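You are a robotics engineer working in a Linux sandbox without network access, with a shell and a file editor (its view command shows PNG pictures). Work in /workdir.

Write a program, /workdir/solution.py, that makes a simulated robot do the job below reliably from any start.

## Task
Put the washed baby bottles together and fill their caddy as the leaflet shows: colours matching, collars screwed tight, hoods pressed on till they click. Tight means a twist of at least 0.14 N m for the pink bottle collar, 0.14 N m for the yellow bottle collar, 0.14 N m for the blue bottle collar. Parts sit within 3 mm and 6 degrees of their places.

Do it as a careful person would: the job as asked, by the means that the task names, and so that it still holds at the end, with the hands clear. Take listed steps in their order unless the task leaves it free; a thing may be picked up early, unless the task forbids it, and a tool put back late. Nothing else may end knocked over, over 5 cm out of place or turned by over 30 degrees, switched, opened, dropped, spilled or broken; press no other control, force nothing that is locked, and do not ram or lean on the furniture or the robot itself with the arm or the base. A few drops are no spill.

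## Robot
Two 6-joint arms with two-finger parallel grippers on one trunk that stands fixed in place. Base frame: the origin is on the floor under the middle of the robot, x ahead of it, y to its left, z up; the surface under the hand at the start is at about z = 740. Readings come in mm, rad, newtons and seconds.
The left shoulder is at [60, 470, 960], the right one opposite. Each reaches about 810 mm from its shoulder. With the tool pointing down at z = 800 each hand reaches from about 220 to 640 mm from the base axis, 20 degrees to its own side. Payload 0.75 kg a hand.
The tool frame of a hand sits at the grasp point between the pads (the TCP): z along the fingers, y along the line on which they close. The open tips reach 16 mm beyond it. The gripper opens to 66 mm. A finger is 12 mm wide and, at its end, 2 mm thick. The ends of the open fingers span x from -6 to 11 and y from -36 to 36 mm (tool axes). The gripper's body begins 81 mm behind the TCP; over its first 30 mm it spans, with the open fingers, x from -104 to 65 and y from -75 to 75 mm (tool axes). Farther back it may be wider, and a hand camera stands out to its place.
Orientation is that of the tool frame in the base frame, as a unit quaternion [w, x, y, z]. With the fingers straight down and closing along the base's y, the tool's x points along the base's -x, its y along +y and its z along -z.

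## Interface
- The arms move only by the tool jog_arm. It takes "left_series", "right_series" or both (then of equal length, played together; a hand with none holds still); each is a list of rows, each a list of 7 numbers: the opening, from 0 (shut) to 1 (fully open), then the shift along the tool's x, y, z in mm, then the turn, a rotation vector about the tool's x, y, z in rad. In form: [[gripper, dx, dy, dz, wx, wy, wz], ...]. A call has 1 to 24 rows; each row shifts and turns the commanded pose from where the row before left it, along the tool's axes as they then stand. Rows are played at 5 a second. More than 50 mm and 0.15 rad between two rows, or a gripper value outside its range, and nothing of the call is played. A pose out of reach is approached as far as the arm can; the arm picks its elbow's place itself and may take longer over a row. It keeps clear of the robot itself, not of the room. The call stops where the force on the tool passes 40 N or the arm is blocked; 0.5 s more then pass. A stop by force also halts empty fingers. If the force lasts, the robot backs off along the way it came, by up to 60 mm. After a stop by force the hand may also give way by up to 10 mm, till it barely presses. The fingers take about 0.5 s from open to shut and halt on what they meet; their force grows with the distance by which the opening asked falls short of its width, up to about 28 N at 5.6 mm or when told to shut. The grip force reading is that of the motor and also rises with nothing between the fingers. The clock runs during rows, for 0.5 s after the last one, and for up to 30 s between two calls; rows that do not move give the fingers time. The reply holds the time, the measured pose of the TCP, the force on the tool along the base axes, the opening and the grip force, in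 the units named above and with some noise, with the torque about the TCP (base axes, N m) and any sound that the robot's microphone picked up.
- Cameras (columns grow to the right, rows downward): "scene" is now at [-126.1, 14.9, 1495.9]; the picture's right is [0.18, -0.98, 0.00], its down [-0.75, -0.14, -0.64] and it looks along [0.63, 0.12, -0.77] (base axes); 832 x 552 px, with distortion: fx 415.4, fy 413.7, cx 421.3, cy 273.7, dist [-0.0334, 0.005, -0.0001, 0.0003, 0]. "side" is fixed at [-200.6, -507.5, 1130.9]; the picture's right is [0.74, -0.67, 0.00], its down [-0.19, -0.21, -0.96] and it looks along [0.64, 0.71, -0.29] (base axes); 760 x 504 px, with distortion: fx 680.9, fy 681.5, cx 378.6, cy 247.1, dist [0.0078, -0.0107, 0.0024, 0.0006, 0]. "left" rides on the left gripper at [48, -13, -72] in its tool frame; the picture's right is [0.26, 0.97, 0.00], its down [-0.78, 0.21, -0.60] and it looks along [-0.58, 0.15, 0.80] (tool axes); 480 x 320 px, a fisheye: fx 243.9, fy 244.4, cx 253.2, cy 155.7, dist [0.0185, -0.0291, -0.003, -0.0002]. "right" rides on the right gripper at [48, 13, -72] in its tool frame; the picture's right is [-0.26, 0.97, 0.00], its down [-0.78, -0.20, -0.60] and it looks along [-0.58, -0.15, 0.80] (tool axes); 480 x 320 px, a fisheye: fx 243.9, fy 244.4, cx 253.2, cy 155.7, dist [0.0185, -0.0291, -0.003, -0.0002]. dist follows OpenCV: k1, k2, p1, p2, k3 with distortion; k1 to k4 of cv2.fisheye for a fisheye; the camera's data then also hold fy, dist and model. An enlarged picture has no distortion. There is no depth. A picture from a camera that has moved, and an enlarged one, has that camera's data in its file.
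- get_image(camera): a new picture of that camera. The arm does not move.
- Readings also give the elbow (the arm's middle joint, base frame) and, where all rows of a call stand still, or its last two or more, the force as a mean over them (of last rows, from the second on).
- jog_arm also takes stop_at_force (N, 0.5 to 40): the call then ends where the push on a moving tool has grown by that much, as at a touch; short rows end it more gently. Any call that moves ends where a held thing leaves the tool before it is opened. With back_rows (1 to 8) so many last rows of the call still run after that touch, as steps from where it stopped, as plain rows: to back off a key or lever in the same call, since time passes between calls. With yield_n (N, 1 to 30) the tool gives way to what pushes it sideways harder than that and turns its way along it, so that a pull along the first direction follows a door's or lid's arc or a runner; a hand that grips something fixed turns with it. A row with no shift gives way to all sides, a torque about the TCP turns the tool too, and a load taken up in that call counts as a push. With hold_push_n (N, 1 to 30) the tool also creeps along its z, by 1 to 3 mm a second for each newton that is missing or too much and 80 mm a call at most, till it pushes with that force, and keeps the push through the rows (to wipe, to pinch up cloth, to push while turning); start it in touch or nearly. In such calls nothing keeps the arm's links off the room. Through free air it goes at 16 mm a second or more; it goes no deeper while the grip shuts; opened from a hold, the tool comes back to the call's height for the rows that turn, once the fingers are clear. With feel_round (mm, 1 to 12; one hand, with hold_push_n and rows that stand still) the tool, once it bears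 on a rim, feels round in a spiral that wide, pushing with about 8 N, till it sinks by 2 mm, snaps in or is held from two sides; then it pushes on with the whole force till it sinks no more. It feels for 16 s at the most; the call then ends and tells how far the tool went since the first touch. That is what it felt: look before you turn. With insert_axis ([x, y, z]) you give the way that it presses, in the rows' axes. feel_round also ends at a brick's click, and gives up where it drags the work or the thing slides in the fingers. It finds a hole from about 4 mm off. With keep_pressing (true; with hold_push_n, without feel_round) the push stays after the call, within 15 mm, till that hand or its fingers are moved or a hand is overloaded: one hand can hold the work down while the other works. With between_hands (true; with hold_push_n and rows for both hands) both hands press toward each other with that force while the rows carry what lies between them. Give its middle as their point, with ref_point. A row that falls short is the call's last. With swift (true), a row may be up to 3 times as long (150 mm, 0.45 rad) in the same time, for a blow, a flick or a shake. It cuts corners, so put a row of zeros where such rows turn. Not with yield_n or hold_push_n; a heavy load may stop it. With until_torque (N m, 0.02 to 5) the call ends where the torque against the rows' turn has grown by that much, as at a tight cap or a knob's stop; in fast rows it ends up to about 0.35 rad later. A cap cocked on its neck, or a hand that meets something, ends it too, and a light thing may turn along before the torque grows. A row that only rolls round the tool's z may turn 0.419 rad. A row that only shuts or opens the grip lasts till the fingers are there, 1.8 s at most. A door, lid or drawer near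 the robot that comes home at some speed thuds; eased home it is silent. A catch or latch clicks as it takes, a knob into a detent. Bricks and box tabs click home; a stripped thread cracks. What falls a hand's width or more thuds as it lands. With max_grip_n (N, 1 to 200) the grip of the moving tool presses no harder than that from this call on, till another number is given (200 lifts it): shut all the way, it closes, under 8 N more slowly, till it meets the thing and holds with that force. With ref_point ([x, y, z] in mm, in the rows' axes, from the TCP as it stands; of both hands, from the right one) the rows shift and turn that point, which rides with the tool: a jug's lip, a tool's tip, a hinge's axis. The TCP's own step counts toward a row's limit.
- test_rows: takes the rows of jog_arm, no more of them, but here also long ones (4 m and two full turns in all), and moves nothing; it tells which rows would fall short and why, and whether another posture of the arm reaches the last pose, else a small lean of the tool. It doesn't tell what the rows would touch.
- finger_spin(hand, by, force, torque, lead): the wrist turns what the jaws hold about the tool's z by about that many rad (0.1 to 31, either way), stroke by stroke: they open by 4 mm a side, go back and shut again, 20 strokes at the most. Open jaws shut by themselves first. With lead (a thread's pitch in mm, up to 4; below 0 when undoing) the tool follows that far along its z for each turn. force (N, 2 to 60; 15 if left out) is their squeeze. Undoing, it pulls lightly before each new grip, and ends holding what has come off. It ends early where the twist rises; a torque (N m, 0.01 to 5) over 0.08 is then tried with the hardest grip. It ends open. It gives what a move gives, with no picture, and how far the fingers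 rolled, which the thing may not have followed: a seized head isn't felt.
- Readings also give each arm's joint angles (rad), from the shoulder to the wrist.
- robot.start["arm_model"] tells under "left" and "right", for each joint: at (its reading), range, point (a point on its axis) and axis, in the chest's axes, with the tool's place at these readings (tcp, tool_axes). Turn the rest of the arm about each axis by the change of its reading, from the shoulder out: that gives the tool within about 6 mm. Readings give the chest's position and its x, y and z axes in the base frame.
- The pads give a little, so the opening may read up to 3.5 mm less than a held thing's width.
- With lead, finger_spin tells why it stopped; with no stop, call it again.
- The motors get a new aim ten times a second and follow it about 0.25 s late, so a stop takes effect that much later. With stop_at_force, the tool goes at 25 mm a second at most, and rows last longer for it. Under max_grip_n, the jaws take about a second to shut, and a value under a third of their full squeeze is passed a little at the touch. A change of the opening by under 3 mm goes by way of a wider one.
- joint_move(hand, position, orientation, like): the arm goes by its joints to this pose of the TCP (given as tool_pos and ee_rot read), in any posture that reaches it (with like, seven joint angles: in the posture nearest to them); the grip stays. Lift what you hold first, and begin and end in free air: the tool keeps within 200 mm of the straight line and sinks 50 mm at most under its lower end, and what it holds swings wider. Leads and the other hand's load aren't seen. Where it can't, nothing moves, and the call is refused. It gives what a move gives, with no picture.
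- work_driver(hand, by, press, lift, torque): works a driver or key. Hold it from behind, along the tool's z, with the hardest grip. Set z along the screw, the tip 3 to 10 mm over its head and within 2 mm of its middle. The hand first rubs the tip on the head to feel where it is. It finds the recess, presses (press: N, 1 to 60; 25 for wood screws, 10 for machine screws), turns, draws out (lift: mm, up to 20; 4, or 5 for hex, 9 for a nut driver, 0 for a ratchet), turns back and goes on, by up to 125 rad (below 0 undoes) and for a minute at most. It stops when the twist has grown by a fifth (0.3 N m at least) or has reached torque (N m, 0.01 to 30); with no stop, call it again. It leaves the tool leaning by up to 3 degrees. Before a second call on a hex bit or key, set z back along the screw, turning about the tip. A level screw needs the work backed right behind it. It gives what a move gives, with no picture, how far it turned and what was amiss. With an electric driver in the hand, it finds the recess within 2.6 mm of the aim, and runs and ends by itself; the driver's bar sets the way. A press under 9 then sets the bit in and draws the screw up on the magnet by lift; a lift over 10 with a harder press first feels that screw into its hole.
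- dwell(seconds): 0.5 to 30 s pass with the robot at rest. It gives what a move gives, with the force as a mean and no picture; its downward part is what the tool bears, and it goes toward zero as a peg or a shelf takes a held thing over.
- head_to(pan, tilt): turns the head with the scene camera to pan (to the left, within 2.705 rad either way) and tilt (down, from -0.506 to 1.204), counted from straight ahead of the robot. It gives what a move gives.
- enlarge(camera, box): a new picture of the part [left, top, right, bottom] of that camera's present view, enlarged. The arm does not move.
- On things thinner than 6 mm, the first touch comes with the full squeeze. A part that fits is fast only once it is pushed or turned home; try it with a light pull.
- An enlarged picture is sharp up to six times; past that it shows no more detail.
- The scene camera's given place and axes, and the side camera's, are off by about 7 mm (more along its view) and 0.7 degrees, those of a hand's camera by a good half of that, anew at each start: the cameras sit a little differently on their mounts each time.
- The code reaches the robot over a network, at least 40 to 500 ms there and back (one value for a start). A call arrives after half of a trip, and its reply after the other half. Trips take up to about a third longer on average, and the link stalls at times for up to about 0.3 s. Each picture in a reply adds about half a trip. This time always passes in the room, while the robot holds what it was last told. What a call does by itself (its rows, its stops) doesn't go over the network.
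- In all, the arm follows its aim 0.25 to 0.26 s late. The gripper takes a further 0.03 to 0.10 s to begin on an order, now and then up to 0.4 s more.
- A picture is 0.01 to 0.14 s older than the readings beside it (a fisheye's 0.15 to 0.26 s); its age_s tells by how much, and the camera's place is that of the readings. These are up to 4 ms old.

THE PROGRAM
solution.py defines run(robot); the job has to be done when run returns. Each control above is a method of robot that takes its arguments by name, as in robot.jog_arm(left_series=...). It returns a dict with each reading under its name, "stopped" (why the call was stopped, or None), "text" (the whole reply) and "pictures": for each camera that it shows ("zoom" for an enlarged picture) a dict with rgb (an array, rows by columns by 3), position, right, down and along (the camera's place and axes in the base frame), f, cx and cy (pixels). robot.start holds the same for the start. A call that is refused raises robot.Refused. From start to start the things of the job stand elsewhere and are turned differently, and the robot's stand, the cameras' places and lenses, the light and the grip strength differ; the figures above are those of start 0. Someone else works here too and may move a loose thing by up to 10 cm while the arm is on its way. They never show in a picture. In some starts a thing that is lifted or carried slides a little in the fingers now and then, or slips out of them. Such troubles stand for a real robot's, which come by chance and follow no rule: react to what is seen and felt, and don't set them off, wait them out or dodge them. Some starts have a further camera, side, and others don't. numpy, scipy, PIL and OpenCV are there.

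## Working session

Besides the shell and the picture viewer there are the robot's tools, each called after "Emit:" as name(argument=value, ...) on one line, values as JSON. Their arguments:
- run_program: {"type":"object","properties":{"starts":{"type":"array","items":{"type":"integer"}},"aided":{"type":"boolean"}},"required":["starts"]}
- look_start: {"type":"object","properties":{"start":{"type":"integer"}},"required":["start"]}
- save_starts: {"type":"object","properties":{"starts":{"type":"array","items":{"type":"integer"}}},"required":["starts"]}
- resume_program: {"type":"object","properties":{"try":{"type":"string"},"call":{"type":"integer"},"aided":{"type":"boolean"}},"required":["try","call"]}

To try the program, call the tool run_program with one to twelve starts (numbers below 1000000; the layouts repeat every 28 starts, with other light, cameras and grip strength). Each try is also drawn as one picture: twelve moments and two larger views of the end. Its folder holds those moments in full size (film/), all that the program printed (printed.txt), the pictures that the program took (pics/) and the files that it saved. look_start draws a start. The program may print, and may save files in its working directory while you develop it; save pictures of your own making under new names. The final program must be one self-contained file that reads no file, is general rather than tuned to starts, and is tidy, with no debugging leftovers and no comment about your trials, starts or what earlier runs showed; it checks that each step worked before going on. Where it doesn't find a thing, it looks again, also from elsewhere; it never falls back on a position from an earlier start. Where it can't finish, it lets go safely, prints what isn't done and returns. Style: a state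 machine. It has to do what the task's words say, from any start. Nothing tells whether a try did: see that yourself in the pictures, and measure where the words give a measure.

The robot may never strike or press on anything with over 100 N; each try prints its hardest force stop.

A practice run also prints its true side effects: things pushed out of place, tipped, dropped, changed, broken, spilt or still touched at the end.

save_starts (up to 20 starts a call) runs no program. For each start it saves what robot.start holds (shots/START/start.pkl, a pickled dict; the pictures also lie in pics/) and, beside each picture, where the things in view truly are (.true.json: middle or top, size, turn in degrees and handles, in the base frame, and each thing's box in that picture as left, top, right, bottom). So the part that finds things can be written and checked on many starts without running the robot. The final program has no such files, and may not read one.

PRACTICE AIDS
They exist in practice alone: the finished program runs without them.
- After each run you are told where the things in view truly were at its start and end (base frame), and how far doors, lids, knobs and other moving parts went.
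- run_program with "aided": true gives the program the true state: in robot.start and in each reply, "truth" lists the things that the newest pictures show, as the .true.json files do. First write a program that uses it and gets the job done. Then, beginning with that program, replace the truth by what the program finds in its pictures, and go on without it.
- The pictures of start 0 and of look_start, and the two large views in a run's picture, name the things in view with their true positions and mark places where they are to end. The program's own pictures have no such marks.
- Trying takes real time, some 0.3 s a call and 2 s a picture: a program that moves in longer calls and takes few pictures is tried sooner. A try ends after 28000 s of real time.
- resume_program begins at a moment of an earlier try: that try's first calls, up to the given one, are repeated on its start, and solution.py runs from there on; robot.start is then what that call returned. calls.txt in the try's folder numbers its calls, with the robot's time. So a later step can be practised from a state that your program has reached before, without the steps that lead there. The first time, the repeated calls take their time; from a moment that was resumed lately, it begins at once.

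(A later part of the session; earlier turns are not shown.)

```bash
cd /workdir; cat src/e_world.py
```

```text
from d_arm import *


# ------------------------------------------------------------ finding things

KINDS_BY_PAINT = {'pink': ('bottle', 'cup', 'collar', 'hood'), 'blue': ('bottle', 'cup', 'collar', 'hood'),
                  'yellow': ('bottle', 'cup', 'collar', 'hood', 'teat'), 'green': ('brush', 'tube')}
ON_PLATES = ('bottle', 'brush', 'cup', 'tube')


def resting(kind, degrees, azimuth=0.0, level=TABLE):
    """The pose of a part at rest on a level, at an angle from upright."""
    tilt, (r, z) = np.radians(degrees), SHAPES[kind].profile.T
    return Pose(turn(Z * azimuth) @ turn(Y * tilt), Z * (level + (r * np.sin(tilt) - z * np.cos(tilt)).max()))


def resting_poses(kind, fallen):
    """Groups of poses in which a part may be found: as it is laid out and, if it may have fallen, all others."""
    groups = [[resting(kind, 180 if kind == 'bottle' else 0, 0, TABLE + PLATE)]] if kind in ON_PLATES else []
    for degrees in RESTING_TILTS[kind] if fallen else () if groups else (0,):
        groups.append([resting(kind, degrees, azimuth) for azimuth in np.radians(range(0, 360 if degrees % 180 else 1, 15))])
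    return groups


def covered(view, body, grow=1.15):
    """The pixels that a body covers, as a mask."""
    mask = np.zeros(view.rgb.shape[:2], np.uint8)
    phi = np.linspace(0, 2 * np.pi, 16, endpoint=False)
    rings = [body.pose(np.column_stack([grow * r * np.cos(phi), grow * r * np.sin(phi), z + 0 * phi]))
             for r, z in body.shape.profile]
    for pair in zip(rings, rings[1:]):
        pixels = np.clip(view.project(np.vstack(pair)), -5000, 5000)
        cv2.fillConvexPoly(mask, cv2.convexHull(np.round(pixels).astype(np.int32)), 1)
    return mask


def merit_of(body):
    return body.match * body.support ** 0.25


def trial_fit(view, body, spread, scenery, reach=10):
    """Fit a body by itself, with the camera held fixed."""
    frame = body.frame
    frame.belief = Belief()
    frame.slots = frame.belief.add(spread)
    fit(frame.belief, [view], [body], (reach, max(reach // 2, 4), 3, 2), scenery)
    return body


def resting_fits(view, pixel, kind, paint, scenery, fallen):
    """Bodies of a kind that rest where a pixel points and that fit the picture."""
    shape, fits = SHAPES[kind], []
    for poses in resting_poses(kind, fallen):
        guesses = []
        for pose in poses:
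            middle = pose(Z * MIDDLES[kind])
            spot = view.on_level(pixel, middle[2])[0]
            body, scale = Body(shape, paint, Frame(pose.shifted(spot - middle))), view.scale_at(spot)
            hiding = list(scenery)
            if kind == 'brush' and len(poses) == 1:
                hiding.append(Body(SHAPES['socket'], 'white', Frame(Pose(), body.frame)))
            reach = max(1.2 * shape.radius, 18) if len(poses) == 1 else 0.7 * shape.bound
            shift, merit = best_shift(view, [body], int(np.clip(reach * scale, 5, 150)), hiding)
            body.frame.rest = pose.shifted(view.on_level(pixel + shift, middle[2])[0] - middle)
            guesses.append((merit, body, scale, hiding))
        for merit, body, scale, hiding in sorted(guesses, key=lambda guess: -guess[0])[:5]:
            if merit > 0.2:
                trial_fit(view, body, spreads((8, 8, 0.3), (0, 0, 10)), hiding, int(np.clip(4 * scale, 4, 10)))
                if body.match > 0.45 and body.support * 3 / scale > 2 * shape.radius:
                    fits.append(body)
    return fits


def within_reach(spot):
    return spot[0] > 200 and min(norm((spot - shoulder)[:2]) for shoulder in SHOULDER.values()) < 780


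def detect(view, wanted, known, fallen):
    """Parts of the wanted (kind, paint) in a picture, besides the known bodies: a list of (kind, body)."""
    found = []
    for colour, kinds in KINDS_BY_PAINT.items():
        paints = {kind: 'orange' if kind == 'teat' else colour for kind in kinds}
        kinds = [kind for kind in kinds if (kind, paints[kind]) in wanted]
        if not kinds:
            continue
        mask = (np.max([view.share(paint) for paint in set(paints.values())], axis=0) > 0.5).astype(np.uint8)
        mask = cv2.morphologyEx(mask, cv2.MORPH_CLOSE, np.ones((3, 3), np.uint8))
        for body in known:
            mask &= 1 - covered(view, body)
        attempts = 0
        while attempts < (8 if fallen else 40):
            depth = cv2.distanceTransform(mask, cv2.DIST_L2, 3)
            v, u = np.unravel_index(depth.argmax(), depth.shape)
            pixel = np.array([u, v], float)
            spot = view.on_level(pixel, TABLE + 25)[0]
            scale = view.scale_at(spot)
            if depth[v, u] < max(2.5 * scale, 1.5):
                break
            cv2.circle(mask, (int(u), int(v)), int(depth[v, u] + 6 * scale) + 1, 0, -1)
            if within_reach(spot):
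                attempts += 1
                trials = [(kind, body) for kind in kinds
                          for body in resting_fits(view, pixel, kind, paints[kind], known, fallen)]
                if trials:
                    found.append(max(trials, key=lambda trial: merit_of(trial[1])))
                    mask &= 1 - covered(view, found[-1][1])
    return found


# ------------------------------------------------------------ what is known

IN_HAND = spreads((1.5, 0.5, 1.5), (1, 3, 1))


class Part(Body):
    """A part of the set. Its place is 'lost', 'table', 'hand' or 'caddy'."""

    def __init__(self, kind, paint, belief):
        super().__init__(SHAPES[kind], paint, Frame(Pose(), None, belief, belief.add(np.zeros(6))))
        self.kind, self.place = kind, 'lost'
        self.points = shape_points(self.shape)
        self.unsure = False
        self.failures = 0

    def __str__(self):
        return self.kind if self.kind in ('teat', 'brush') else f'{self.paint} {self.kind}'

    @property
    def holder(self):
        return self.frame.parent if self.place == 'hand' else None

    @property
    def astray(self):
        """Whether the last picture should have shown the part, and did not."""
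        return self.visible - self.blind > 25 and self.agreement < 0.3

    def put(self, place, pose, spread, parent=None):
        """From now on the part is about at this pose, and rides with the parent frame."""
        self.place, self.frame.parent = place, parent
        self.frame.rest = pose if parent is None else parent.pose.inv() @ pose
        self.frame.belief.fade(self.frame.slots, 0.0, spread)

    def loosen(self, shift, tilt=0.0):
        self.frame.belief.loosen(self.frame.slots, spreads(shift, tilt))


class World:
    """The parts, and the looking that keeps their places and the arms' errors up to date."""

    def __init__(self, link):
        self.link, self.belief = link, link.belief
        names = [(kind, colour) for kind in ('cup', 'bottle', 'collar', 'hood') for colour in COLOURS]
        names += [('teat', 'orange')] * len(COLOURS) + [('tube', 'green'), ('brush', 'green')]
        self.parts = [Part(kind, paint, self.belief) for kind, paint in names]
        self.fixtures = []
        self.caddy = Frame(Pose(), None, self.belief, self.belief.add(np.zeros(6)))
        self.head = self.belief.add(spreads((5, 5, 9), 0.6))
        self.casts = {camera: [] for camera in ('scene', *link.arms)}
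        self.overview = None

    def all(self, kind, paint=None):
        return [p for p in self.parts if p.kind == kind and paint in (None, p.paint)]

    def part(self, kind, paint=None):
        return self.all(kind, paint)[0]

    def at(self, place):
        return [p for p in self.parts if p.place == place]

    @property
    def located(self):
        return [p for p in self.parts if p.place != 'lost']

    def clearance(self, points, ignore=(), extra=()):
        """The least distance of points from what stands on the table, as far as 40 mm."""
        low, high = points.min(0), points.max(0)
        gaps = [40.0]
        for body in (*self.located, *self.fixtures, *extra):
            if body not in ignore and not isinstance(body.frame.parent, Arm):
                middle = body.middle
                if norm(middle - np.clip(middle, low, high)) < body.shape.bound + 40:
                    gaps.append(body.distance(points).min())
        return min(gaps)

    # -- pictures

    def view(self, camera, box=None):
        picture = self.link.picture(camera, box)
        cast = table_gains(picture['rgb'])
        if cast is not None:
            self.casts[camera].append(cast)
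        gains = np.median(self.casts[camera], axis=0) if self.casts[camera] else 1.0
        arm = self.link.arms.get(camera)
        frame = arm.camera if arm else Frame(Pose(), Frame(given_pose(picture)), self.belief, self.head)
        view = View(picture, frame, gains)
        for other in self.link.arms.values():
            view.blockers += other.fingers() + ([] if other is arm else other.bulk())
        return view

    def turn_head(self, toward):
        way = toward - given_pose(self.link.robot.start['pictures']['scene']).p
        self.link.call('head_to', pan=float(np.arctan2(way[1], way[0])), tilt=float(np.arctan2(-way[2], norm(way[:2]))))
        self.belief.fade(self.head, 0.97, spreads((5, 5, 9), 0.6))
        self.overview = self.view('scene')

    def close_up(self, low, high):
        """An enlarged scene picture of a box in the room."""
        pixels = self.overview.project(box_points(low, high, 1000))
        middle, half = (pixels.min(0) + pixels.max(0)) / 2, np.ptp(pixels, axis=0) / 2
        size = self.overview.size
        half = size * np.clip((half / size).max(), 1 / 12, 1 / 2)
        middle = np.clip(middle, half, size - half)
        return self.view('scene', [*(middle - half), *(middle + half)])

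    # -- keeping track

    def calibrate_camera(self, arm):
        """Find how a hand camera sits on its mount from the open fingers."""
        view = self.view(arm.side)
        view.blockers = []
        fit(self.belief, [view], arm.fingers()[:2], (25, 18, 12, 8, 5, 3, 2, 2))

    def observe(self, view):
        """Correct the belief by a picture, unless most of what it should show is not there."""
        for part in self.located:
            part.loosen((0.05, 0.05, 0))
            part.visible = part.support = part.blind = 0
        bodies = [p for p in self.located if view.shows(view.project(p.middle), -40)[0]]
        scenery = [*self.fixtures, *self.located]
        prior = align(self.belief, view, bodies, scenery)
        fit(self.belief, [view], bodies, scenery=scenery, prior=prior)
        if sum(p.astray for p in bodies) > sum(p.match > 0.5 for p in bodies):
            self.belief.restore(prior)

    def refit(self, view, part):
        """Try other ways in which a part may sit where it is, and take one that fits clearly better."""
        others = [body for body in (*self.located, *self.fixtures) if body is not part]
        local, parent = part.frame.local, part.frame.parent
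        if part.place == 'table':
            pixel = view.project(part.pose(Z * MIDDLES[part.kind]))[0]
            trials, spread = resting_fits(view, pixel, part.kind, part.paint, others, True), spreads(3, (0, 0, 5))
        else:
            if part.place == 'hand':
                down, spread = parent.pose.R.T @ -Z * [1, 0, 1], IN_HAND
                poses = [local.shifted(slide * down) for slide in (-12, -6, 0, 4, 8, 12, 17, 23)]
                poses += [local.turned(turn(Y * np.radians(tip)), Z * 8).shifted(slide * down)
                          for slide in (0, 8) for tip in (12, -12, 28, -28)]
            else:
                spread = spreads((1.5, 1.5, 2), 4)
                poses = [local.shifted(Z * rise) for rise in (0, 6, 14, 28)]
                poses += [local.turned(turn(0.3 * axis), local.p).shifted(Z * rise)
                          for axis in (X, Y, -X, -Y) for rise in (5, 14)]
            trials = [trial_fit(view, Body(part.shape, part.paint, Frame(pose, Frame(parent.pose))), 2 * spread, others)
                      for pose in poses]
        best = max(trials, key=merit_of, default=None)
        note('refit', part, round(part.match, 2), best and round(best.match, 2))
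        if best and best.match > max(part.match + 0.15, 0.4):
            part.put(part.place, best.pose, spread, parent)
            self.observe(view)

    def survey(self, bands=(450, 170, -110)):
        """Look over the table with the head; what is no longer where it was counts as lost. Gives the pictures."""
        views = [self.close_up((250, y - 170, TABLE), (700, y + 170, TABLE + 60)) for y in bands]
        for view in views:
            self.observe(view)
            if self.caddy_astray():
                self.find_caddy()
                self.observe(view)
            for part in self.at('table'):
                if part.astray:
                    note('astray', part, part.visible, part.blind, part.support)
                    part.place = 'lost'
        return views

    def search(self, views, fallen=True):
        """Find lost parts in pictures."""
        for _ in range(2):
            wanted = {(p.kind, p.paint) for p in self.at('lost')}
            found = [f for view in views for f in detect(view, wanted, [*self.located, *self.fixtures], fallen)]
            for kind, body in sorted(found, key=lambda f: -merit_of(f[1])):
                free = all(norm((p.middle - body.middle)[:2]) > 0.8 * (p.shape.radius + body.shape.radius)
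                           for p in self.located if p.place != 'hand')
                for part in [p for p in self.at('lost') if free and (p.kind, p.paint) == (kind, body.paint)][:1]:
                    part.put('table', body.pose, spreads((30, 30, 3 if fallen else 0.3), (0, 0, 10)))
                    part.unsure = fallen
                    note('found', part, part.middle.round(), part.pose.z.round(2), round(body.match, 2))
                    if kind in ('brush', 'bottle') and not fallen:
                        self.add_fixture(part)
            self.join_cups()
            if not found:
                return
            fit(self.belief, views, self.located, (3, 2, 2), self.fixtures)

    # -- the drying board and the caddy

    def add_fixture(self, part):
        """Note the peg or the socket that a part stands on."""
        foot = part.pose.inv() @ Pose(None, [*part.pose.p[:2], TABLE + PLATE])
        shape = SHAPES['socket' if part.kind == 'brush' else 'peg']
        self.fixtures.append(Body(shape, 'white', Frame(foot, part.frame)))

    def leave_fixtures(self, part):
        for fixture in self.fixtures:
            if fixture.frame.parent is part.frame:
                fixture.frame = Frame(fixture.pose)

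    def join_cups(self):
        """Once two cups are found, tie all of them to the caddy's frame."""
        cups = self.all('cup') + self.all('tube')
        seen = [cup for cup in cups if cup.place == 'table']
        if len(seen) >= 2:
            way, middle = np.polyfit([CADDY_PLACES[cup.paint] for cup in seen], [cup.pose.p for cup in seen], 1)
            self.caddy.rest = Pose(swing(Y, way * [1, 1, 0]), middle)
            self.belief.fade(self.caddy.slots, 0.0, spreads((30, 30, 0.3), (0, 0, 3)))
            for cup in cups:
                pose = self.caddy.pose @ Pose(None, Y * CADDY_PLACES[cup.paint])
                cup.put('caddy', pose, spreads((0.3, 0.6, 0.1), 0), self.caddy)

    def shake_caddy(self):
        """Allow for a small shift of the caddy after it was touched."""
        self.belief.loosen(self.caddy.slots, spreads((1, 1, 0), (0, 0, 0.3)))

    def caddy_astray(self):
        parts = self.at('caddy')
        return sum(p.astray for p in parts) >= 2 and not any(p.support > 15 and p.match > 0.6 for p in parts)

    def find_caddy(self):
        """Find the caddy anew, with what stands in it."""
        was, trials = self.caddy.pose, []
        view = self.close_up(was.p - [170, 270, 0], was.p + [170, 270, 130])
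        self.belief.fade(self.caddy.slots, 0.0, spreads((5, 5, 0.3), (0, 0, 5)))
        for yaw in np.radians(range(-40, 41, 8)):
            self.caddy.rest = was.turned(turn(Z * yaw), was.p)
            shift, merit = best_shift(view, self.at('caddy'), int(125 * view.scale_at(was.p)))
            trials.append((merit, Pose(self.caddy.rest.R, view.on_level(view.project(was.p) + shift, was.p[2])[0])))
        self.caddy.rest = max(trials, key=lambda trial: trial[0])[1]
        self.observe(view)
        note('caddy', self.caddy.pose.p.round())
        if self.caddy_astray():
            self.caddy.rest = was
```

```bash
cd /workdir; cat src/f_moves.py
```

```text
from e_world import *


# ------------------------------------------------------- moving and gripping

# Where the fingertips end along a part (as a rule, at full stretch, upside down), its width there, the squeeze.
Grip = namedtuple('Grip', 'tips far_tips inverted_tips width squeeze')
GRIPS = {'bottle': Grip(64.0, 64.0, 26.0, 52.0, 200), 'teat': Grip(10.5, 10.5, 16.0, 27.0, 14),
         'collar': Grip(3.5, 5.0, 14.0, 47.0, 200), 'hood': Grip(14.0, 22.0, 22.0, 44.0, 200),
         'brush': Grip(39.0, 39.0, 39.0, 13.0, 200)}
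FINGERTIP = 17.0
AMPLE_ROOM = 12.0


def grasp_of(part, yaw, lean=0.0, far=False):
    """The tool pose that takes a standing part from above; if it is far, with the ends of the fingers."""
    grip = GRIPS[part.kind]
    up, tips = (part.pose.z, grip.far_tips if far else grip.tips) if part.upright else (-part.pose.z, grip.inverted_tips)
    depth = 10.0 if far else 6.0
    pads = part.pose(Z * tips) + up * ((FINGERTIP - depth) * np.cos(lean) + 7.7 * np.sin(lean))
    return Pose(swing(Z, up) @ pointing(yaw, lean), pads).advanced(-depth)


def holding_at(held, place, yaw, lean=0.0):
    """The tool pose that has a part, held as `held` in tool axes, stand upright with its foot at a place."""
    tool = Pose(pointing(yaw, lean))
    part = tool @ held
    return tool.turned(swing(part.z, Z), part.p).shifted(place - part.p)


def opening_for(part):
    return min(GRIPS[part.kind].width + 17, FULL_OPENING)


def approaches(arm, point, leans=(0,), span=100):
    """Ways to come at a point, as (cost, yaw, lean)."""
    natural = heading(point, arm.side)
    return [(2 * abs(off) + 10 * lean, natural + off, lean)
            for lean in np.radians(leans) for off in np.radians(np.arange(-span, span + 1, 10))]


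class Mover:
    """Safe travel, picking up and setting down."""

    def __init__(self, world):
        self.world, self.link = world, world.link

    # -- planning

    def outside(self, arm):
        """Points on a hand and on what it holds, in tool axes."""
        points = hand_points(max(arm.width, arm.grip * FULL_OPENING))
        return points if arm.held is None else np.vstack([points, arm.held.frame.local(arm.held.points)])

    def room(self, arm, poses, points, ignore=()):
        """The room round a hand at some poses; below 0 if one is out of reach or too low."""
        room = np.inf
        for pose in poses:
            room = min(room, 250 * arm.leeway(pose), pose(PALM_POINTS)[:, 2].min() - TABLE)
            if room < 0:
                return room
        return min(room, *(self.world.clearance(pose(points), ignore) for pose in poses))

    @staticmethod
    def best(options, room_of):
        """Of options (cost, ...), the one with most room for its cost: (worth, ...), or None if none has room."""
        best = None
        for cost, *option in sorted(options, key=lambda option: option[0]):
            if best and AMPLE_ROOM - cost <= best[0]:
                break
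            room = min(room_of(*option), AMPLE_ROOM)
            if room > 1 and (best is None or room - cost > best[0]):
                best = (room - cost, *option)
        return best

    def plan_grasp(self, arm, part, leans=(0,)):
        points = hand_points(opening_for(part))
        ignore = [part] + [f for f in self.world.fixtures if f.frame.parent is part.frame]

        def room_of(*way):
            grasp = grasp_of(part, *way)
            poses = [grasp, grasp.advanced(-32), grasp.advanced(-75), grasp.shifted(Z * 60)]
            return self.room(arm, poses, points, ignore)

        return self.best([(cost + 2 * far, yaw, lean, far) for cost, yaw, lean in approaches(arm, part.pose.p, leans)
                          for far in ((False, True) if lean > 0.6 else (False,))], room_of)

    # -- moving

    def travel(self, arm, pose, q=None):
        """Go through free air, in an arc as high as need be."""
        q = arm.joints_for(pose) if q is None else q
        if joint_margin(q) < 0:
            raise Trouble(f'the {arm.side} hand cannot reach {np.round(pose.p)}')
        if not arm.aim_known:
            arm.swing_to(arm.q)
        start, points = arm.goal, self.outside(arm)
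        length = max(norm(arm.pose_at(start).p - pose.p) / 36, np.abs(q - start).max() / 0.1,
                     norm(arm.pose_at(start).offset_to(pose)[3:]) / 0.1)
        shares = eased(int(length) + 3)

        def room_at(joints):
            spots = arm.pose_at(joints)(points)
            return min(self.world.clearance(spots), spots[:, 2].min() - TABLE)

        enough, paths = min(room_at(start) - 3, room_at(q) - 3, 25), []
        for arc in (0, 0.06, 0.12, 0.2, 0.3, 0.42):
            path = [start + s * (q - start) - arc * np.sin(np.pi * s) ** 0.7 * np.eye(6)[1] for s in shares[:-1]] + [q]
            paths.append((min(map(room_at, path)), path))
            if paths[-1][0] > enough:
                break
        room, path = max(paths, key=lambda found: found[0])
        if room < min(enough, 3):
            raise Trouble(f'the {arm.side} hand has no free way to {np.round(pose.p)}')
        arm.forget_play(np.exp(-length / 8))
        arm.bias = np.zeros(3)
        arm.follow(path)
        if np.abs(arm.q - q).max() > 0.2:
            arm.swing_to(q)

    def park(self, arm):
        pose = Pose(pointing(0), SHOULDER[arm.side] * [1, 0.93, 1] + [210, 0, 50])
        if norm(arm.pose.p - pose.p) > 40:
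            self.travel(arm, pose)

    def sight(self, arm, part):
        """Look, and insist on seeing a part where it is thought to be."""
        if part.place == 'hand':
            part.loosen((1.0, 0.3, 1.0), (0.7, 1.5, 0.7))
        elif part.place != 'caddy':
            part.loosen((1.5, 1.5, 0))
        view = self.world.view(arm.side)
        self.world.observe(view)
        if part.holder is arm and part.match < 0.6:
            note('refit', part.match)
            self.world.find_in_hand(view, part)
        if part.match < 0.4:
            if part.place == 'table':
                part.place = 'lost'
                self.world.search([view])
            raise Trouble(f'the {part} is not where it was')

    def line_up(self, arm, target, back, part, tolerance=1.0):
        """Creep onto a pose and look, till it is met. `target` gives the pose from what is known by then."""
        for slack in (1.0, 1.2, 1.5, 1.8, 2.2):
            point = np.zeros(3) if arm.held is None else arm.held.frame.local.p
            arm.creep(target(), back, point)
            self.sight(arm, part)
            miss = target()(point) - arm.pose(point)
            note('miss', miss.round(1), np.degrees(angle_between(target().z, arm.pose.z)).round(1))
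            if norm(np.cross(miss, unit(back))) < slack * tolerance and angle_between(target().z, arm.pose.z) < 0.03:
                return

    # -- gripping

    def take(self, arm, part, grasp, start=75):
        """Come at a part along the tool, looking on the way, and grip it. `grasp` gives the tool's pose."""
        grip = GRIPS[part.kind]
        arm.grip = opening_for(part) / FULL_OPENING
        self.travel(arm, grasp().advanced(-start))
        self.sight(arm, part)
        arm.line(grasp().advanced(-40))
        self.sight(arm, part)
        self.line_up(arm, grasp, -15 * grasp().z, part, 1.8)
        if (grasp().p - arm.pose.p) @ grasp().z > 2:
            arm.arrive(grasp(), grasp().z)
        arm.set_grip(0, rows=5, max_grip_n=grip.squeeze)
        if not grip.width - 9 < arm.width < grip.width + 3:
            width = arm.width
            arm.set_grip(opening_for(part), rows=4)
            raise Trouble(f'the {arm.side} hand closed to {width} mm on the {part}')
        self.world.leave_fixtures(part)
        held = arm.pose.inv() @ part.pose
        pads = held(Z * held.inv()(Z * 8)[2])
        part.put('hand', arm.pose @ held.shifted(-Y * pads[1]), spreads((1.5, 0.5, 1.5), (1, 3, 1)), arm)
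        arm.held = part

    def pick(self, arm, part, way):
        self.take(arm, part, lambda: grasp_of(part, *way))
        arm.line(arm.pose.shifted(Z * 60), 60)
        self.sight(arm, part)

    def let_go(self, arm, width=None):
        arm.set_grip(width or opening_for(arm.held), rows=4)
        arm.held = None

    def set_down(self, arm, spot, yaw, lean):
        """Stand the held part on the table."""
        part = arm.held

        def over(height):
            return holding_at(part.frame.local, spot + Z * height, yaw, lean)

        self.travel(arm, over(55))
        self.sight(arm, part)
        arm.line(over(12), 70)
        self.sight(arm, part)
        arm.line(over(-1), 14)
        self.let_go(arm)
        part.put('table', Pose(None, [*part.pose.p[:2], TABLE]), spreads((2, 2, 0.3), 0))
        arm.line(arm.pose.advanced(-70), 70)
        self.sight(arm, part)
```

```bash
cd /workdir; cat src/g_job.py; cat dev/harness.py dev/util.py dev/stub.py
```

```text
from f_moves import *


# ------------------------------------------------------------------- the job

class State(Enum):
    PREPARE = auto()
    CHOOSE = auto()
    FIND = auto()
    PICK = auto()
    FERRY = auto()
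    HAND_ACROSS = auto()
    TURN_OVER = auto()
    HAND_BACK = auto()
    PLACE = auto()
    SCREW = auto()
    PRESS = auto()
    RECOVER = auto()
    INSPECT = auto()
    END = auto()


LEAFLET = ('bottle', 'teat', 'collar', 'hood', 'brush')
# Heights of a part's foot over its base, for a first look and for lining up.
APPROACH = {'bottle': (72, 39), 'teat': (147, 110), 'collar': (160, 113), 'hood': (162, 122), 'brush': (75, 38)}
# Hand poses (x, y, z, yaw, lean, roll) from which each arm first looks over the table.
FIRST_LOOKS = {'right': ((380, -120, 930, 40, 0, 0), (450, -100, 900, 40, 25, 0), (350, -40, 900, 50, 0, -70)),
               'left': ((420, 230, 930, 0, 0, 0), (480, 160, 900, -20, 10, 70), (380, 80, 900, -50, 20, 0))}
WORK_MIDDLE = np.array([480, 130, TABLE])
MEETING_POINT = np.array([330.0, 30, 905])
SIDE_GRIPS = {'bottle': 45.0}
TIGHT = 0.14
WRIST_RANGE = 2.7
MOST_TRIES = 6


class Job:
    """The state machine. Each state is a method that gives the next one; trouble leads to RECOVER."""

    def __init__(self, robot):
        self.link = Link(robot)
        self.world = World(self.link)
        self.mover = Mover(self.world)
        self.left, self.right = self.link.arms['left'], self.link.arms['right']
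        self.steps = [(kind, colour) for kind in LEAFLET for colour in (('green',) if kind == 'brush' else COLOURS)]
        self.placed, self.done, self.failures = {}, set(), dict.fromkeys(self.steps, 0)
        self.step = self.part = None
        self.state = State.PREPARE

    def run(self):
        while self.state is not State.END:
            try:
                note('==', self.state.name, self.step)
                self.state = getattr(self, self.state.name.lower())()
            except Trouble as trouble:
                print(f'{self.state.name}: {trouble}')
                self.state = State.RECOVER

    @property
    def base(self):
        """What the present step's part goes into or onto."""
        kind, colour = self.step
        return self.world.part({'bottle': 'cup', 'brush': 'tube'}.get(kind, 'bottle'), colour)

    # -- states

    def prepare(self):
        self.mover.park(self.right)
        self.mover.park(self.left)
        self.world.turn_head(WORK_MIDDLE)
        self.world.survey()
        for side, looks in FIRST_LOOKS.items():
            arm = self.link.arms[side]
            for look in looks:
                self.mover.travel(arm, Pose(pointing(*np.radians(look[3:])), look[:3]))
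                if look is looks[0]:
                    self.world.calibrate_camera(arm)
                self.world.look(arm)
            if arm is self.right:
                self.mover.park(arm)
        return State.CHOOSE

    def choose(self):
        """Take the leaflet's next step, and go on from wherever its part is."""
        due = [step for step in self.steps if step not in self.done and self.failures[step] < MOST_TRIES]
        if not due:
            return State.INSPECT
        if self.step not in due:
            due = [step for step in due if step[0] == due[0][0]]
            self.step, self.part = min(((step, part) for step in due for part in self.parts_for(step)),
                                       key=lambda pair: (pair[1].place == 'lost', pair[1].pose.p[0]))
        part = self.part
        if part.place == 'lost':
            return State.FIND
        if part.place == 'caddy':
            return State.SCREW if part.kind == 'collar' else State.PRESS
        if part.place != 'hand':
            return State.PICK
        from_above = part.holder.pose.z[2] < -0.4
        if not from_above:
            return State.HAND_BACK if part.upright else State.TURN_OVER
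        if not part.upright:
            return State.HAND_ACROSS
        in_line = part.kind == 'brush' or angle_between(part.frame.local.z, -Z) < 0.15
        return State.PLACE if part.holder is self.left and in_line else State.FERRY

    def parts_for(self, step):
        kind, colour = step
        if step in self.placed:
            return [self.placed[step]]
        return [p for p in self.world.all(kind, None if kind == 'teat' else colour) if p not in self.placed.values()]

    def find(self):
        self.mover.park(self.right)
        self.mover.park(self.left)
        self.world.survey()
        if self.part.place == 'lost':
            raise Trouble(f'the {self.part} is not to be seen')
        return State.CHOOSE

    def pick(self):
        """Pick the part with the left hand from straight above if that can be done, else as best it goes."""
        part, mover = self.part, self.mover
        if part.kind == 'brush':
            plans = [(mover.plan_grasp(self.left, part, (45, 50, 55)), self.left)]
        else:
            plans = [(mover.plan_grasp(self.left, part), self.left)]
            if plans[0][0] is None:
                plans = [(mover.plan_grasp(arm, part, range(0, 66, 5)), arm) for arm in (self.left, self.right)]
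        plans = [(*plan, arm) for plan, arm in plans if plan]
        if not plans:
            raise Trouble(f'no hand can get at the {part}')
        worth, *way, arm = max(plans, key=lambda plan: plan[0])
        note('plan', arm.side, round(worth, 1), np.degrees(way[:2]).round(), way[2])
        mover.park(self.right if arm is self.left else self.left)
        mover.pick(arm, part, way)
        return State.CHOOSE

    def ferry(self):
        """Stand the part on a free spot where the left hand can take it from straight above."""
        part, mover, arm = self.part, self.mover, self.part.holder
        held, points = part.frame.local, mover.outside(arm)
        lean = angle_between(held.z, -Z)
        taker = hand_points(opening_for(part))
        spots = [np.array([x, y, TABLE]) for x in range(300, 421, 20) for y in range(-60, 261, 20)]

        def room_of(spot, yaw):
            take = Pose(pointing(heading(spot, 'left')), spot + Z * 20)
            if self.left.leeway(take) < 0.08:
                return -np.inf
            poses = [holding_at(held, spot + Z * height, yaw, lean) for height in (0, 55)]
            return min(self.world.clearance(take(taker)) - 8,
                       mover.room(arm, [*poses, poses[0].advanced(-70)], points) - 8)

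        options = [(cost + norm(spot - part.pose.p) / 100, spot, yaw) for spot in spots
                   for cost, yaw, _ in approaches(arm, spot, span=40)[::2]]
        plan = mover.best(options, room_of)
        if plan is None:
            raise Trouble(f'there is no free spot for the {part}')
        note('spot', plan)
        mover.set_down(arm, plan[1], plan[2], lean)
        return State.CHOOSE

    def hand_across(self):
        """The right hand takes from the side what the left one holds upside down."""
        part, mover = self.part, self.mover
        height = SIDE_GRIPS[part.kind]
        tool = Pose(pointing(0))
        mover.travel(self.left, tool.shifted(MEETING_POINT - (tool @ part.frame.local)(Z * height)))
        mover.sight(self.left, part)
        mover.take(self.right, part, start=90, grasp=lambda: Pose(
            swing(Z, -part.pose.z) @ pointing(np.pi / 2, np.pi / 2, np.pi), part.pose(Z * height)))
        mover.let_go(self.left)
        self.left.line(self.left.pose.shifted(Z * 75))
        return State.CHOOSE

    def turn_over(self):
        arm = self.right
        arm.line(arm.pose.advanced(-60))
        q = arm.goal.copy()
        q[5] -= np.pi * np.sign(q[5])
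        self.mover.travel(arm, arm.pose_at(q), q)
        arm.line(arm.pose.advanced(60))
        self.mover.sight(arm, self.part)
        return State.CHOOSE

    def hand_back(self):
        self.mover.take(self.left, self.part, lambda: grasp_of(self.part, 0.0), start=70)
        self.mover.let_go(self.right)
        self.right.line(self.right.pose.advanced(-90))
        self.mover.park(self.right)
        self.mover.sight(self.left, self.part)
        return State.CHOOSE

    def place(self):
        """Lower the held part into its cup, or onto its bottle."""
        part, base, arm, mover = self.part, self.base, self.left, self.mover
        high, low = APPROACH[part.kind]
        seat = THREAD_START if part.kind == 'collar' else SEATS[part.kind]
        yaw, lean = heading(base.pose.p, 'left') + (1.6 if part.kind == 'collar' else 0), 0.0

        def over(height, way=None):
            return holding_at(part.frame.local, base.pose(Z * height), *(way or (yaw, lean)))

        def height_now():
            return base.pose.inv()(part.pose.p)[2]

        if part.kind == 'brush':
            lean, points = angle_between(part.frame.local.z, -Z), hand_points(opening_for(part))
            plan = mover.best(approaches(arm, base.pose.p, [np.degrees(lean)]), lambda *way: mover.room(
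                arm, [over(0, way), over(low, way), over(high, way), over(0, way).advanced(-60)], points, [base]))
            if plan is None:
                raise Trouble('there is no room at the tube')
            note('plan', plan)
            yaw = plan[1]
        mover.travel(arm, over(high))
        mover.sight(arm, part)
        mover.line_up(arm, lambda: over(low), Z * 15, part)
        self.link.heard = ''
        for height in sorted({max(low - 17, seat - 1), seat - 1}, reverse=True):
            arm.line(over(height), 16)
            note('height', height, round(height_now(), 1))
            if height_now() > (20 if part.kind == 'brush' and height < 0 else height + 8):
                arm.line(over(low + 12), 40)
                raise Trouble(f'the {part} does not go onto the {base}')
        self.world.shake_caddy()
        part.put('caddy', base.pose @ Pose(None, Z * seat), spreads((0.5, 0.5, 0.5), 0.5), base.frame)
        self.placed[self.step], arm.held = part, None
        if part.kind == 'collar':
            return State.SCREW
        if part.kind == 'hood':
            return State.PRESS
        return self.leave()

    def leave(self):
        """Let go of the part at its place, draw back and see that it sits there."""
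        part, arm = self.part, self.left
        arm.set_grip(opening_for(part), rows=4)
        arm.line(arm.pose_at(arm.goal).advanced(-62), 70)
        self.mover.sight(arm, part)
        note('sits', part.frame.local.p.round(1), np.degrees(angle_between(part.frame.local.z, Z)).round(1))
        self.done.add(self.step)
        return State.CHOOSE

    def over_bottle(self, tips, roll):
        """Joint readings for the left fingertips at a height along the bottle, with the wrist rolled as given."""
        tool = Pose(pointing(heading(self.base.pose.p, 'left')), self.base.pose(Z * (tips + FINGERTIP)))
        return np.r_[self.left.joints_for(tool, self.left.q * [1, 1, 1, 1, 1, 0])[:5], roll]

    def drift(self):
        """A sideways step that brings the left hand back over the bottle while it presses."""
        return np.clip(0.7 * (self.base.pose.p - self.left.pose.p), -3, 3) * [1, 1, 0]

    def ease_off(self):
        """End a push: aim the left hand where it is, over the middle of the bottle."""
        arm = self.left
        arm.swing_to(self.over_bottle(self.base.pose.inv()(arm.pose.p)[2] - FINGERTIP, arm.q[5]))
        self.world.shake_caddy()

    def screw(self):
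        """Run the collar down stroke by stroke. Then bear on it, so that the bottle stays put, and twist it tight."""
        part, arm = self.part, self.left
        height = part.frame.local.p[2]
        to_go = 2 * np.pi * (height - SEATS['collar']) / THREAD_PITCH - 0.6
        while to_go > 0.3:
            roll = min(WRIST_RANGE - arm.q[5], to_go)
            arm.push(5, int(roll / 0.25) + 2, roll, self.drift(), until_torque=0.3)
            note('turned', round(to_go, 2), round(-arm.moment @ arm.reading.z, 2), (arm.pose.p - self.base.pose.p).round(1))
            to_go, height = to_go - roll, height - roll * THREAD_PITCH / (2 * np.pi)
            if to_go > 0.3:
                self.regrip(height)
        for push in (23, 26, 29):
            if arm.q[5] > WRIST_RANGE - 1.2 or arm.width > RING_WIDTH + 3:
                self.regrip(SEATS['collar'])
            arm.push(push, 5, 0.0, self.drift())
            note('turned bear', (arm.pose.p - self.base.pose.p).round(1))
            roll = min(WRIST_RANGE - arm.q[5], 2.3)
            stopped = arm.push(push, 23, roll, self.drift(), until_torque=1.5 * TIGHT)['stopped']
            note('turned twist', arm.q[5].round(2), round(-arm.moment @ arm.reading.z, 2), (arm.pose.p - self.base.pose.p).round(1), stopped)
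            if 'torque' in (stopped or ''):
                break
        else:
            raise Trouble(f'the {part} does not get tight')
        self.ease_off()
        part.put('caddy', self.base.pose @ Pose(None, Z * SEATS['collar']), spreads((0.4, 0.4, 3), 2), self.base.frame)
        return self.leave()

    def regrip(self, height):
        """Roll the wrist back, and take the collar by its upper ring, with the fingertips on the ledge."""
        part, arm = self.part, self.left
        self.ease_off()
        arm.set_grip(58, rows=3)
        arm.follow([self.over_bottle(height + LEDGE + 16, roll) for roll in np.linspace(arm.q[5], -WRIST_RANGE, 40)])
        part.put('caddy', self.base.pose @ Pose(None, Z * height), spreads((0.4, 0.4, 2), 2), self.base.frame)
        self.mover.sight(arm, part)
        ledge = part.frame.local.p[2] + LEDGE
        arm.arrive(arm.pose_at(self.over_bottle(ledge + 2, -WRIST_RANGE)), -Z)
        arm.set_grip(0, rows=4)
        note('collar at', round(height, 1), part.frame.local.p.round(1), 'turned grip', arm.width, (arm.pose.p - self.base.pose(Z * (ledge + FINGERTIP))).round(1))

    def press(self):
        """Press the hood on till it clicks."""
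        part, arm = self.part, self.left
        for push in (6, 10, 15):
            if 'snap' not in self.link.heard:
                arm.push(push, 8, 0.0, self.drift())
        if not arm.aim_known:
            self.ease_off()
        if 'snap' not in self.link.heard:
            raise Trouble(f'the {part} does not click')
        self.world.shake_caddy()
        part.put('caddy', self.base.pose @ Pose(None, Z * SEATS['hood']), spreads((0.4, 0.4, 3), 2), self.base.frame)
        return self.leave()

    def recover(self):
        self.failures[self.step] += 1
        if self.failures[self.step] > 3 or self.part.place == 'caddy':
            return State.END
        for arm in self.link.arms.values():
            if arm.held and arm.width < GRIPS[arm.held.kind].width - 12:
                note('dropped')
                return State.END
            if arm.pose.p[2] < 860:
                arm.line(arm.pose.advanced(-50))
        return State.CHOOSE

    def inspect(self):
        self.mover.park(self.left)
        return State.END


def run(robot):
    Job(robot).run()
import sys; sys.path[:0]=['/workdir/dev']
from util import *
import g_job, traceback
from g_job import *
def save_job(job,name):
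    link,world=job.link,job.world
    c,o,r=link.__dict__.pop('call',None),world.__dict__.pop('observe',None),link.robot; link.robot=None
    os.makedirs('ck',exist_ok=True); pickle.dump(job,open(f'ck/{link.count}.pkl','wb')); link.robot=r; link.call=c; world.observe=o
    print('CHECKPOINT',link.count,name)
def things(r):
    T=r.get('truth') or []; return T['things'] if isinstance(T,dict) else T
def watch(job):
    """Log the true pose of the present part beside the believed one, and the joint lags."""
    link,world=job.link,job.world; call=link.call; observe=world.observe; last=[[]]; lags=open('lags.txt','w')
    def c(name,**a):
        r=call(name,**a)
        if name in('get_image','enlarge'): last[0]=things(r)
        if name=='jog_arm' and 'hold_push_n' not in a:
            arm=link.arms['left' if 'left_series' in a else 'right']; qa=solve_joints(arm.aim,arm.side,arm.q)
            if qa is not None: lags.write(json.dumps([link.count,arm.side,len(a[arm.side+'_series']),*[list(np.round(v,5)) for v in(qa,arm.q,arm.goal)]])+'\n'); lags.flush()
        return r
    def o(view,*a,**k):
        r=observe(view,*a,**k); p=job.part
        if p is not None:
            C=[t for t in last[0] if t['name']==true_name(p)]
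            if C:
                t=min(C,key=lambda t:norm(t['centre']-p.middle)); e=p.middle-t['centre']
                others=[q.middle-u['centre'] for q in world.located if q is not p and q.kind!='teat' and q.visible>20 for u in last[0] if u['name']==true_name(q)]
                rel=e-np.median(others,axis=0) if others else e*np.nan
                print(f"  truth {p.place} {t['centre']} tilt {t['tilt']} vs {np.degrees(angle_between(p.pose.z,Z)):.0f} err {e.round(1)} rel {rel.round(1)} m{p.match:.2f}",(p.frame.local.p.round(1),p.frame.local.z.round(2)) if p.place=='hand' else '',('yaws',[u['yaw'] for u in last[0] if p.paint in u['name'] and 'hood' not in u['name']]) if p.kind=='collar' and p.place=='caddy' else '')
        return r
    link.call=c; world.observe=o
def go(robot,resume=None,stop=None,patch=None):
    sys.stdout=Tee()
    if resume: job=pickle.load(open(resume,'rb')); job.link.robot=robot
    else: job=g_job.Job(robot)
    trace(job.link); spy(job.world)
    watch(job)
    def note(*w):
        print('    ',*w)
        if w[0]=='==':
            if getattr(job.link,'count',0): save_job(job,w[1])
            if w[1]=='RECOVER':
                Image.fromarray(job.link.picture('scene',[200,100,650,400])['rgb']).save(f'ov/{job.link.count:04d}_trouble.jpg')
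            if stop and stop(job): raise SystemExit
    for m in list(sys.modules.values()):
        if getattr(m,'__file__',None) and '/workdir/src' in m.__file__: m.note=note
    if patch: patch(job)
    try: job.run()
    except SystemExit: pass
    except Exception: print(traceback.format_exc())
def load(run,call):
    """A checkpoint, and the last picture of a hand camera taken at that pose."""
    import glob
    job=pickle.load(open(f'/workdir/runs/{run}/ck/{call}.pkl','rb')); return job
def picture_of(run,name):
    f=f'/workdir/runs/{run}/pics/{name}'; d=json.load(open(f+'.json')); d['rgb']=np.array(Image.open(f+'.png').convert('RGB')); return d
def hand_view(job,run,side):
    import glob
    arm=job.link.arms[side]; eye=(arm.reading@arm.camera.rest).p
    fs=[f for f in glob.glob(f'/workdir/runs/{run}/pics/*_{side}.json') if 'true' not in f]
    f=min(fs,key=lambda f:norm(json.load(open(f))['position']-eye)); d=picture_of(run,os.path.basename(f)[:-5])
    v=View(d,arm.camera,np.median(job.world.casts[side],axis=0)); v.blockers=arm.fingers(); return v
def later_views(job,run,side,count):
    """The next pictures of a hand camera after a checkpoint; the arm is set to each in turn."""
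    import glob
    arm=job.link.arms[side]; eye=(arm.reading@arm.camera.rest).p
    fs=sorted(glob.glob(f'/workdir/runs/{run}/pics/*_{side}.json'),key=lambda f:int(os.path.basename(f).split('_')[0]))
    k=int(np.argmin([norm(json.load(open(f))['position']-eye) for f in fs]))
    for f in fs[k+1:k+1+count]:
        d=picture_of(run,os.path.basename(f)[:-5]); reading=given_pose(d)@arm.camera.rest.inv()
        arm.q=solve_joints(reading,side,arm.q); arm.refine(reading); arm.forget_play(0.5)
        v=View(d,arm.camera,np.median(job.world.casts[side],axis=0)); v.blockers=arm.fingers(); yield v
import sys,pickle,json,os; sys.path[:0]=['/workdir/src','/workdir/dev']
from e_world import *
from PIL import Image
from truth import layout
np.set_printoptions(suppress=True, precision=2, linewidth=170)
def overlay(view,bodies,scenery=(),k=2,text=None):
    im=cv2.resize(np.clip(view.rgb,0,255).astype(np.uint8),None,fx=k,fy=k,interpolation=cv2.INTER_CUBIC)
    for b in bodies:
        if not view.shows(view.project(b.middle),-60)[0]: continue
        _,px,n,o,w=visible_contour(view,b,[*bodies,*scenery],4)
        for p,oo in zip((px+.5)*k-.5,o): cv2.circle(im,(int(round(p[0])),int(round(p[1]))),1,(255,0,0) if oo else (0,0,255),-1)
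    if text: cv2.putText(im,text,(5,20),0,.6,(255,0,255),2)
    return im
def sheet(ims,nc,out='/workdir/tmp/a.png',w=None):
    if w: ims=[cv2.resize(i,(w,int(i.shape[0]*w/i.shape[1])),interpolation=cv2.INTER_AREA) for i in ims]
    H=max(i.shape[0] for i in ims); W=max(i.shape[1] for i in ims)
    ims=[np.pad(i,((0,H-i.shape[0]),(0,W-i.shape[1]),(0,0))) for i in ims]
    while len(ims)%nc: ims.append(ims[0]*0)
    Image.fromarray(np.vstack([np.hstack(ims[i:i+nc]) for i in range(0,len(ims),nc)])).save(out)
def start_number():
    return int(os.getcwd().split('start')[-1].split('_')[0])
def true_name(p):
    return {'bottle':f'{p.paint} baby bottle','teat':'bottle teat','brush':'teat brush'}.get(p.kind,f'{p.paint} bottle {p.kind}')
def errors(world,start):
    T=layout(start); out=[]
    for p in world.parts:
        if p.place=='lost': out.append(f'{p}:LOST'); continue
        if p.kind in('cup','tube'): c=np.array([495,195+CADDY_PLACES[p.paint]])
        else:
            C=[np.array(t['centre'][:2]) for t in T if t['name']==true_name(p)]
            if not C: continue
            c=min(C,key=lambda c:norm(c-p.middle[:2]))
        d=p.middle[:2]-c; out.append(f'{p.paint[0]}{p.kind[:3]}({d[0]:.1f},{d[1]:.1f})')
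    return ' '.join(out)
def spy(world):
    """Save an overlay of each observed picture."""
    os.makedirs('ov',exist_ok=True); plain=world.observe; count=[0]; link=world.link
    def observe(view,*a,**k):
        t0=time.process_time(); r=plain(view,*a,**k); count[0]=link.count
        txt=' '.join(f'{p.paint[0]}{p.kind[:3]}{p.match:.1f}' for p in world.located if p.visible>8)
        print(f'  look{count[0]} {time.process_time()-t0:.1f}s',txt)
        Image.fromarray(overlay(view,world.located,world.fixtures,2 if view.size[0]<600 else 1,str(count[0]))).save(f'ov/{count[0]:04d}.jpg',quality=80)
        return r
    world.observe=observe
from f_moves import *
D=np.radians
def dd(a,b): return a.offset_to(b)*[1,1,1,57.3,57.3,57.3]
class Tee:
    def __init__(s): s.f=open('log.txt','w')
    def write(s,t): s.f.write(t); s.f.flush()
    def flush(s): pass
def trace(link):
    plain=link.call; n=[getattr(link,'count',0)]
    def call(name,**a):
        r=plain(name,**a); n[0]+=1; link.count=n[0]
        if name in('get_image','enlarge'): return r
        side=a.get('hand') or ('left' if 'left_series' in a else 'right' if 'right_series' in a else None)
        extra={k:v for k,v in a.items() if k not in('left_series','right_series','hand','position','orientation','like')}
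        txt=r['text']; import re
        rest=[l for l in txt.split('\n') if l.strip() and not re.match(r'\s*(t:|left_|right_|left joints|right joints|chest|head pan|truth)',l)]
        if side:
            arm=link.arms[side]
            print(f"   #{n[0]} t{r['t']:.0f} {name[:5]} {side[0]} n{len(a.get(side+'_series',[]))} {extra or ''} p{arm.pose.p.round(1)} w{arm.width} g{arm.squeeze} F{arm.force} Mz{arm.moment[2]}",r['stopped'] or '',' | '.join(rest)[:400])
        return r
    link.call=call
def checkpoint(obj,link,world,name):
    c,o,r=link.__dict__.pop('call',None),world.__dict__.pop('observe',None),link.robot; link.robot=None
    pickle.dump((obj,link,world),open(name+'.pkl','wb')); link.robot=r; link.call=c; world.observe=o
    print('CHECKPOINT',name,link.count)
def restore(path,robot):
    obj,link,world=pickle.load(open(path,'rb')); link.robot=robot; trace(link); spy(world); return obj,link,world
def snap(world,part_or_p,name,half=90):
    p=np.array(part_or_p); v=world.close_up(p-half,p+half); Image.fromarray(np.clip(v.rgb,0,255).astype(np.uint8)).save(f'ov/{name}.jpg',quality=88); return v
def side(link,name,box=None):
    try: p=link.picture('side',box)
    except Trouble: return
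    Image.fromarray(p['rgb']).save(f'ov/{name}.jpg',quality=88)
def tell(link,*names,box=(300,150,480,270),save=None):
    r=link.call('enlarge',camera='side',box=list(box))
    if save: Image.fromarray(r['pictures']['zoom']['rgb']).save(f'ov/{save}.jpg',quality=88)
    T=r['truth']; T=T['things'] if isinstance(T,dict) else T
    print('TRUTH',[(t['name'],t['centre'],t['yaw'],t['tilt'],t['foot_top_z']) for t in T if any(n in t['name'] for n in names)])
import sys; sys.path[:0]=['/workdir/dev']
from harness import go
def run(robot): go(robot)
```

```bash
cd /workdir; cat tmp/seats.py; grep -h "sits" runs/019*/log.txt | head -40; python3 tmp/seats.py runs/019*/log.txt | head -30
```

```text
import re,sys,collections,numpy as np
S=collections.defaultdict(list)
for f in sys.argv[1:]:
    st=None
    for l in open(f):
        m=re.match(r"\s+== (\w+) \('(\w+)'",l)
        if m: st=m.groups()
        m=re.match(r"\s+sits \[(.*?)\] ([\d.]+)",l)
        if m: v=np.array(m[1].split(),float); S['sits '+st[1]].append((np.hypot(*v[:2]),v[2],float(m[2])))
        m=re.match(r"\s+turned bear \[(.*?)\]",l)
        if m: v=np.array(m[1].split(),float); S['bear'].append((np.hypot(*v[:2]),v[2],0))
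        m=re.match(r"\s+turned twist (\S+) (\S+) \[(.*?)\] (\S+)",l)
        if m: v=np.array(m[3].split(),float); S['twist '+m[4]].append((np.hypot(*v[:2]),v[2],float(m[1])))
        m=re.match(r"\s+turned ([\d.]+) (\S+) \[(.*?)\]",l)
        if m: v=np.array(m[3].split(),float); S['stroke %d'%(float(m[1])/4.5)].append((np.hypot(*v[:2]),v[2],float(m[2])))
        m=re.match(r"\s+collar at (\S+) \[(.*?)\] turned grip (\S+) \[(.*?)\]",l)
        if m: v=np.array(m[2].split(),float); w=np.array(m[4].split(),float); S['regrip dz,width,miss'].append((v[2]-float(m[1]),float(m[3]),np.hypot(*w[:2])))
for k,v in sorted(S.items()):
    v=np.array(v); print(f'{k:22s}',len(v),' | '.join('%.1f %.1f %.1f'%(c.min(),np.median(c),c.max()) for c in v.T))
     sits [-0.   0.   0.2] 0.2
     sits [-0.1  0.1  0.1] 0.2
     sits [-0.  -0.2  0.1] 0.1
     sits [  0.3  -0.2 102.1] 0.0
     sits [  0.3  -0.2 102.1] 0.0
     sits [  0.4   0.  102.1] 0.0
     sits [-0.3 -0.1 91.4] 2.1
     sits [-0.1 -0.  94.8] 0.6
     sits [-0.1 -0.1 94.3] 0.6
     sits [ -0.1   0.  109.6] 0.2
     sits [ -0.1  -0.1 110. ] 0.2
     sits [ -0.    0.  109.9] 0.1
     sits [ 0.1 -0.2  0. ] 0.2
     sits [-0.  -0.2  0.2] 0.1
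     sits [-0.1 -0.1  0.2] 0.0
     sits [-0.1  0.1  0.1] 0.1
     sits [ -0.1   0.1 102. ] 0.1
     sits [ -0.1  -0.  102. ] 0.1
     sits [ -0.1   0.  102. ] 0.1
     sits [-0.2 -0.1 94.2] 1.3
     sits [-0.1  0.1 94.6] 1.1
     sits [-0.1 -0.1 94.3] 0.6
     sits [  0.1  -0.1 110.1] 0.3
     sits [  0.   -0.1 111.4] 0.2
     sits [  0.1  -0.1 110.7] 0.7
     sits [-0.  -0.2  0.2] 0.1
     sits [-0.   0.2  0.2] 0.2
     sits [-0.   0.1  0.2] 0.1
     sits [ -0.2   0.1 102. ] 0.1
     sits [ -0.2  -0.3 102. ] 0.0
     sits [ -0.3  -0.2 101.9] 0.1
     sits [-0.2 -0.1 94.4] 1.3
     sits [ 0.1 -0.  95.6] 0.3
     sits [-0.2 -0.1 93.1] 1.3
     sits [  0.1  -0.1 110.7] 0.2
     sits [  0.1  -0.2 110.6] 0.4
     sits [  0.1  -0.1 111.6] 0.1
     sits [ 0.1 -0.2  0. ] 0.2
     sits [-0.1 -0.2  0.1] 0.1
     sits [-0.  -0.1  0.1] 0.1
bear                   38 2.3 5.4 7.4 | 126.3 128.8 131.3 | 0.0 0.0 0.0
regrip dz,width,miss   72 -1.1 0.0 2.3 | 23.1 36.1 46.8 | 0.1 1.1 3.6
sits bottle            36 0.0 0.2 0.3 | 0.0 0.2 0.2 | 0.0 0.1 0.3
sits brush             6 0.0 0.2 0.2 | -0.1 0.0 0.1 | 0.0 0.2 0.2
sits collar            34 0.0 0.2 0.4 | 91.4 94.3 95.6 | 0.2 0.8 2.2
sits hood              30 0.0 0.1 0.2 | 109.5 110.1 111.6 | 0.0 0.3 1.8
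sits teat              36 0.1 0.3 0.5 | 101.9 102.0 102.1 | 0.0 0.1 0.1
stroke 0               34 0.3 1.3 3.7 | 127.6 129.2 130.8 | -0.0 0.1 0.1
stroke 1               34 0.2 1.2 5.0 | 124.9 129.6 139.7 | -0.0 0.0 0.1
stroke 2               34 0.4 1.0 2.6 | 115.6 118.8 120.8 | -0.0 0.0 0.1
twist None             4 1.7 1.8 2.5 | 126.6 127.7 129.4 | -0.4 2.0 2.1
twist stopped          34 0.6 2.2 4.6 | 126.0 127.6 129.2 | -2.6 0.8 1.9
```

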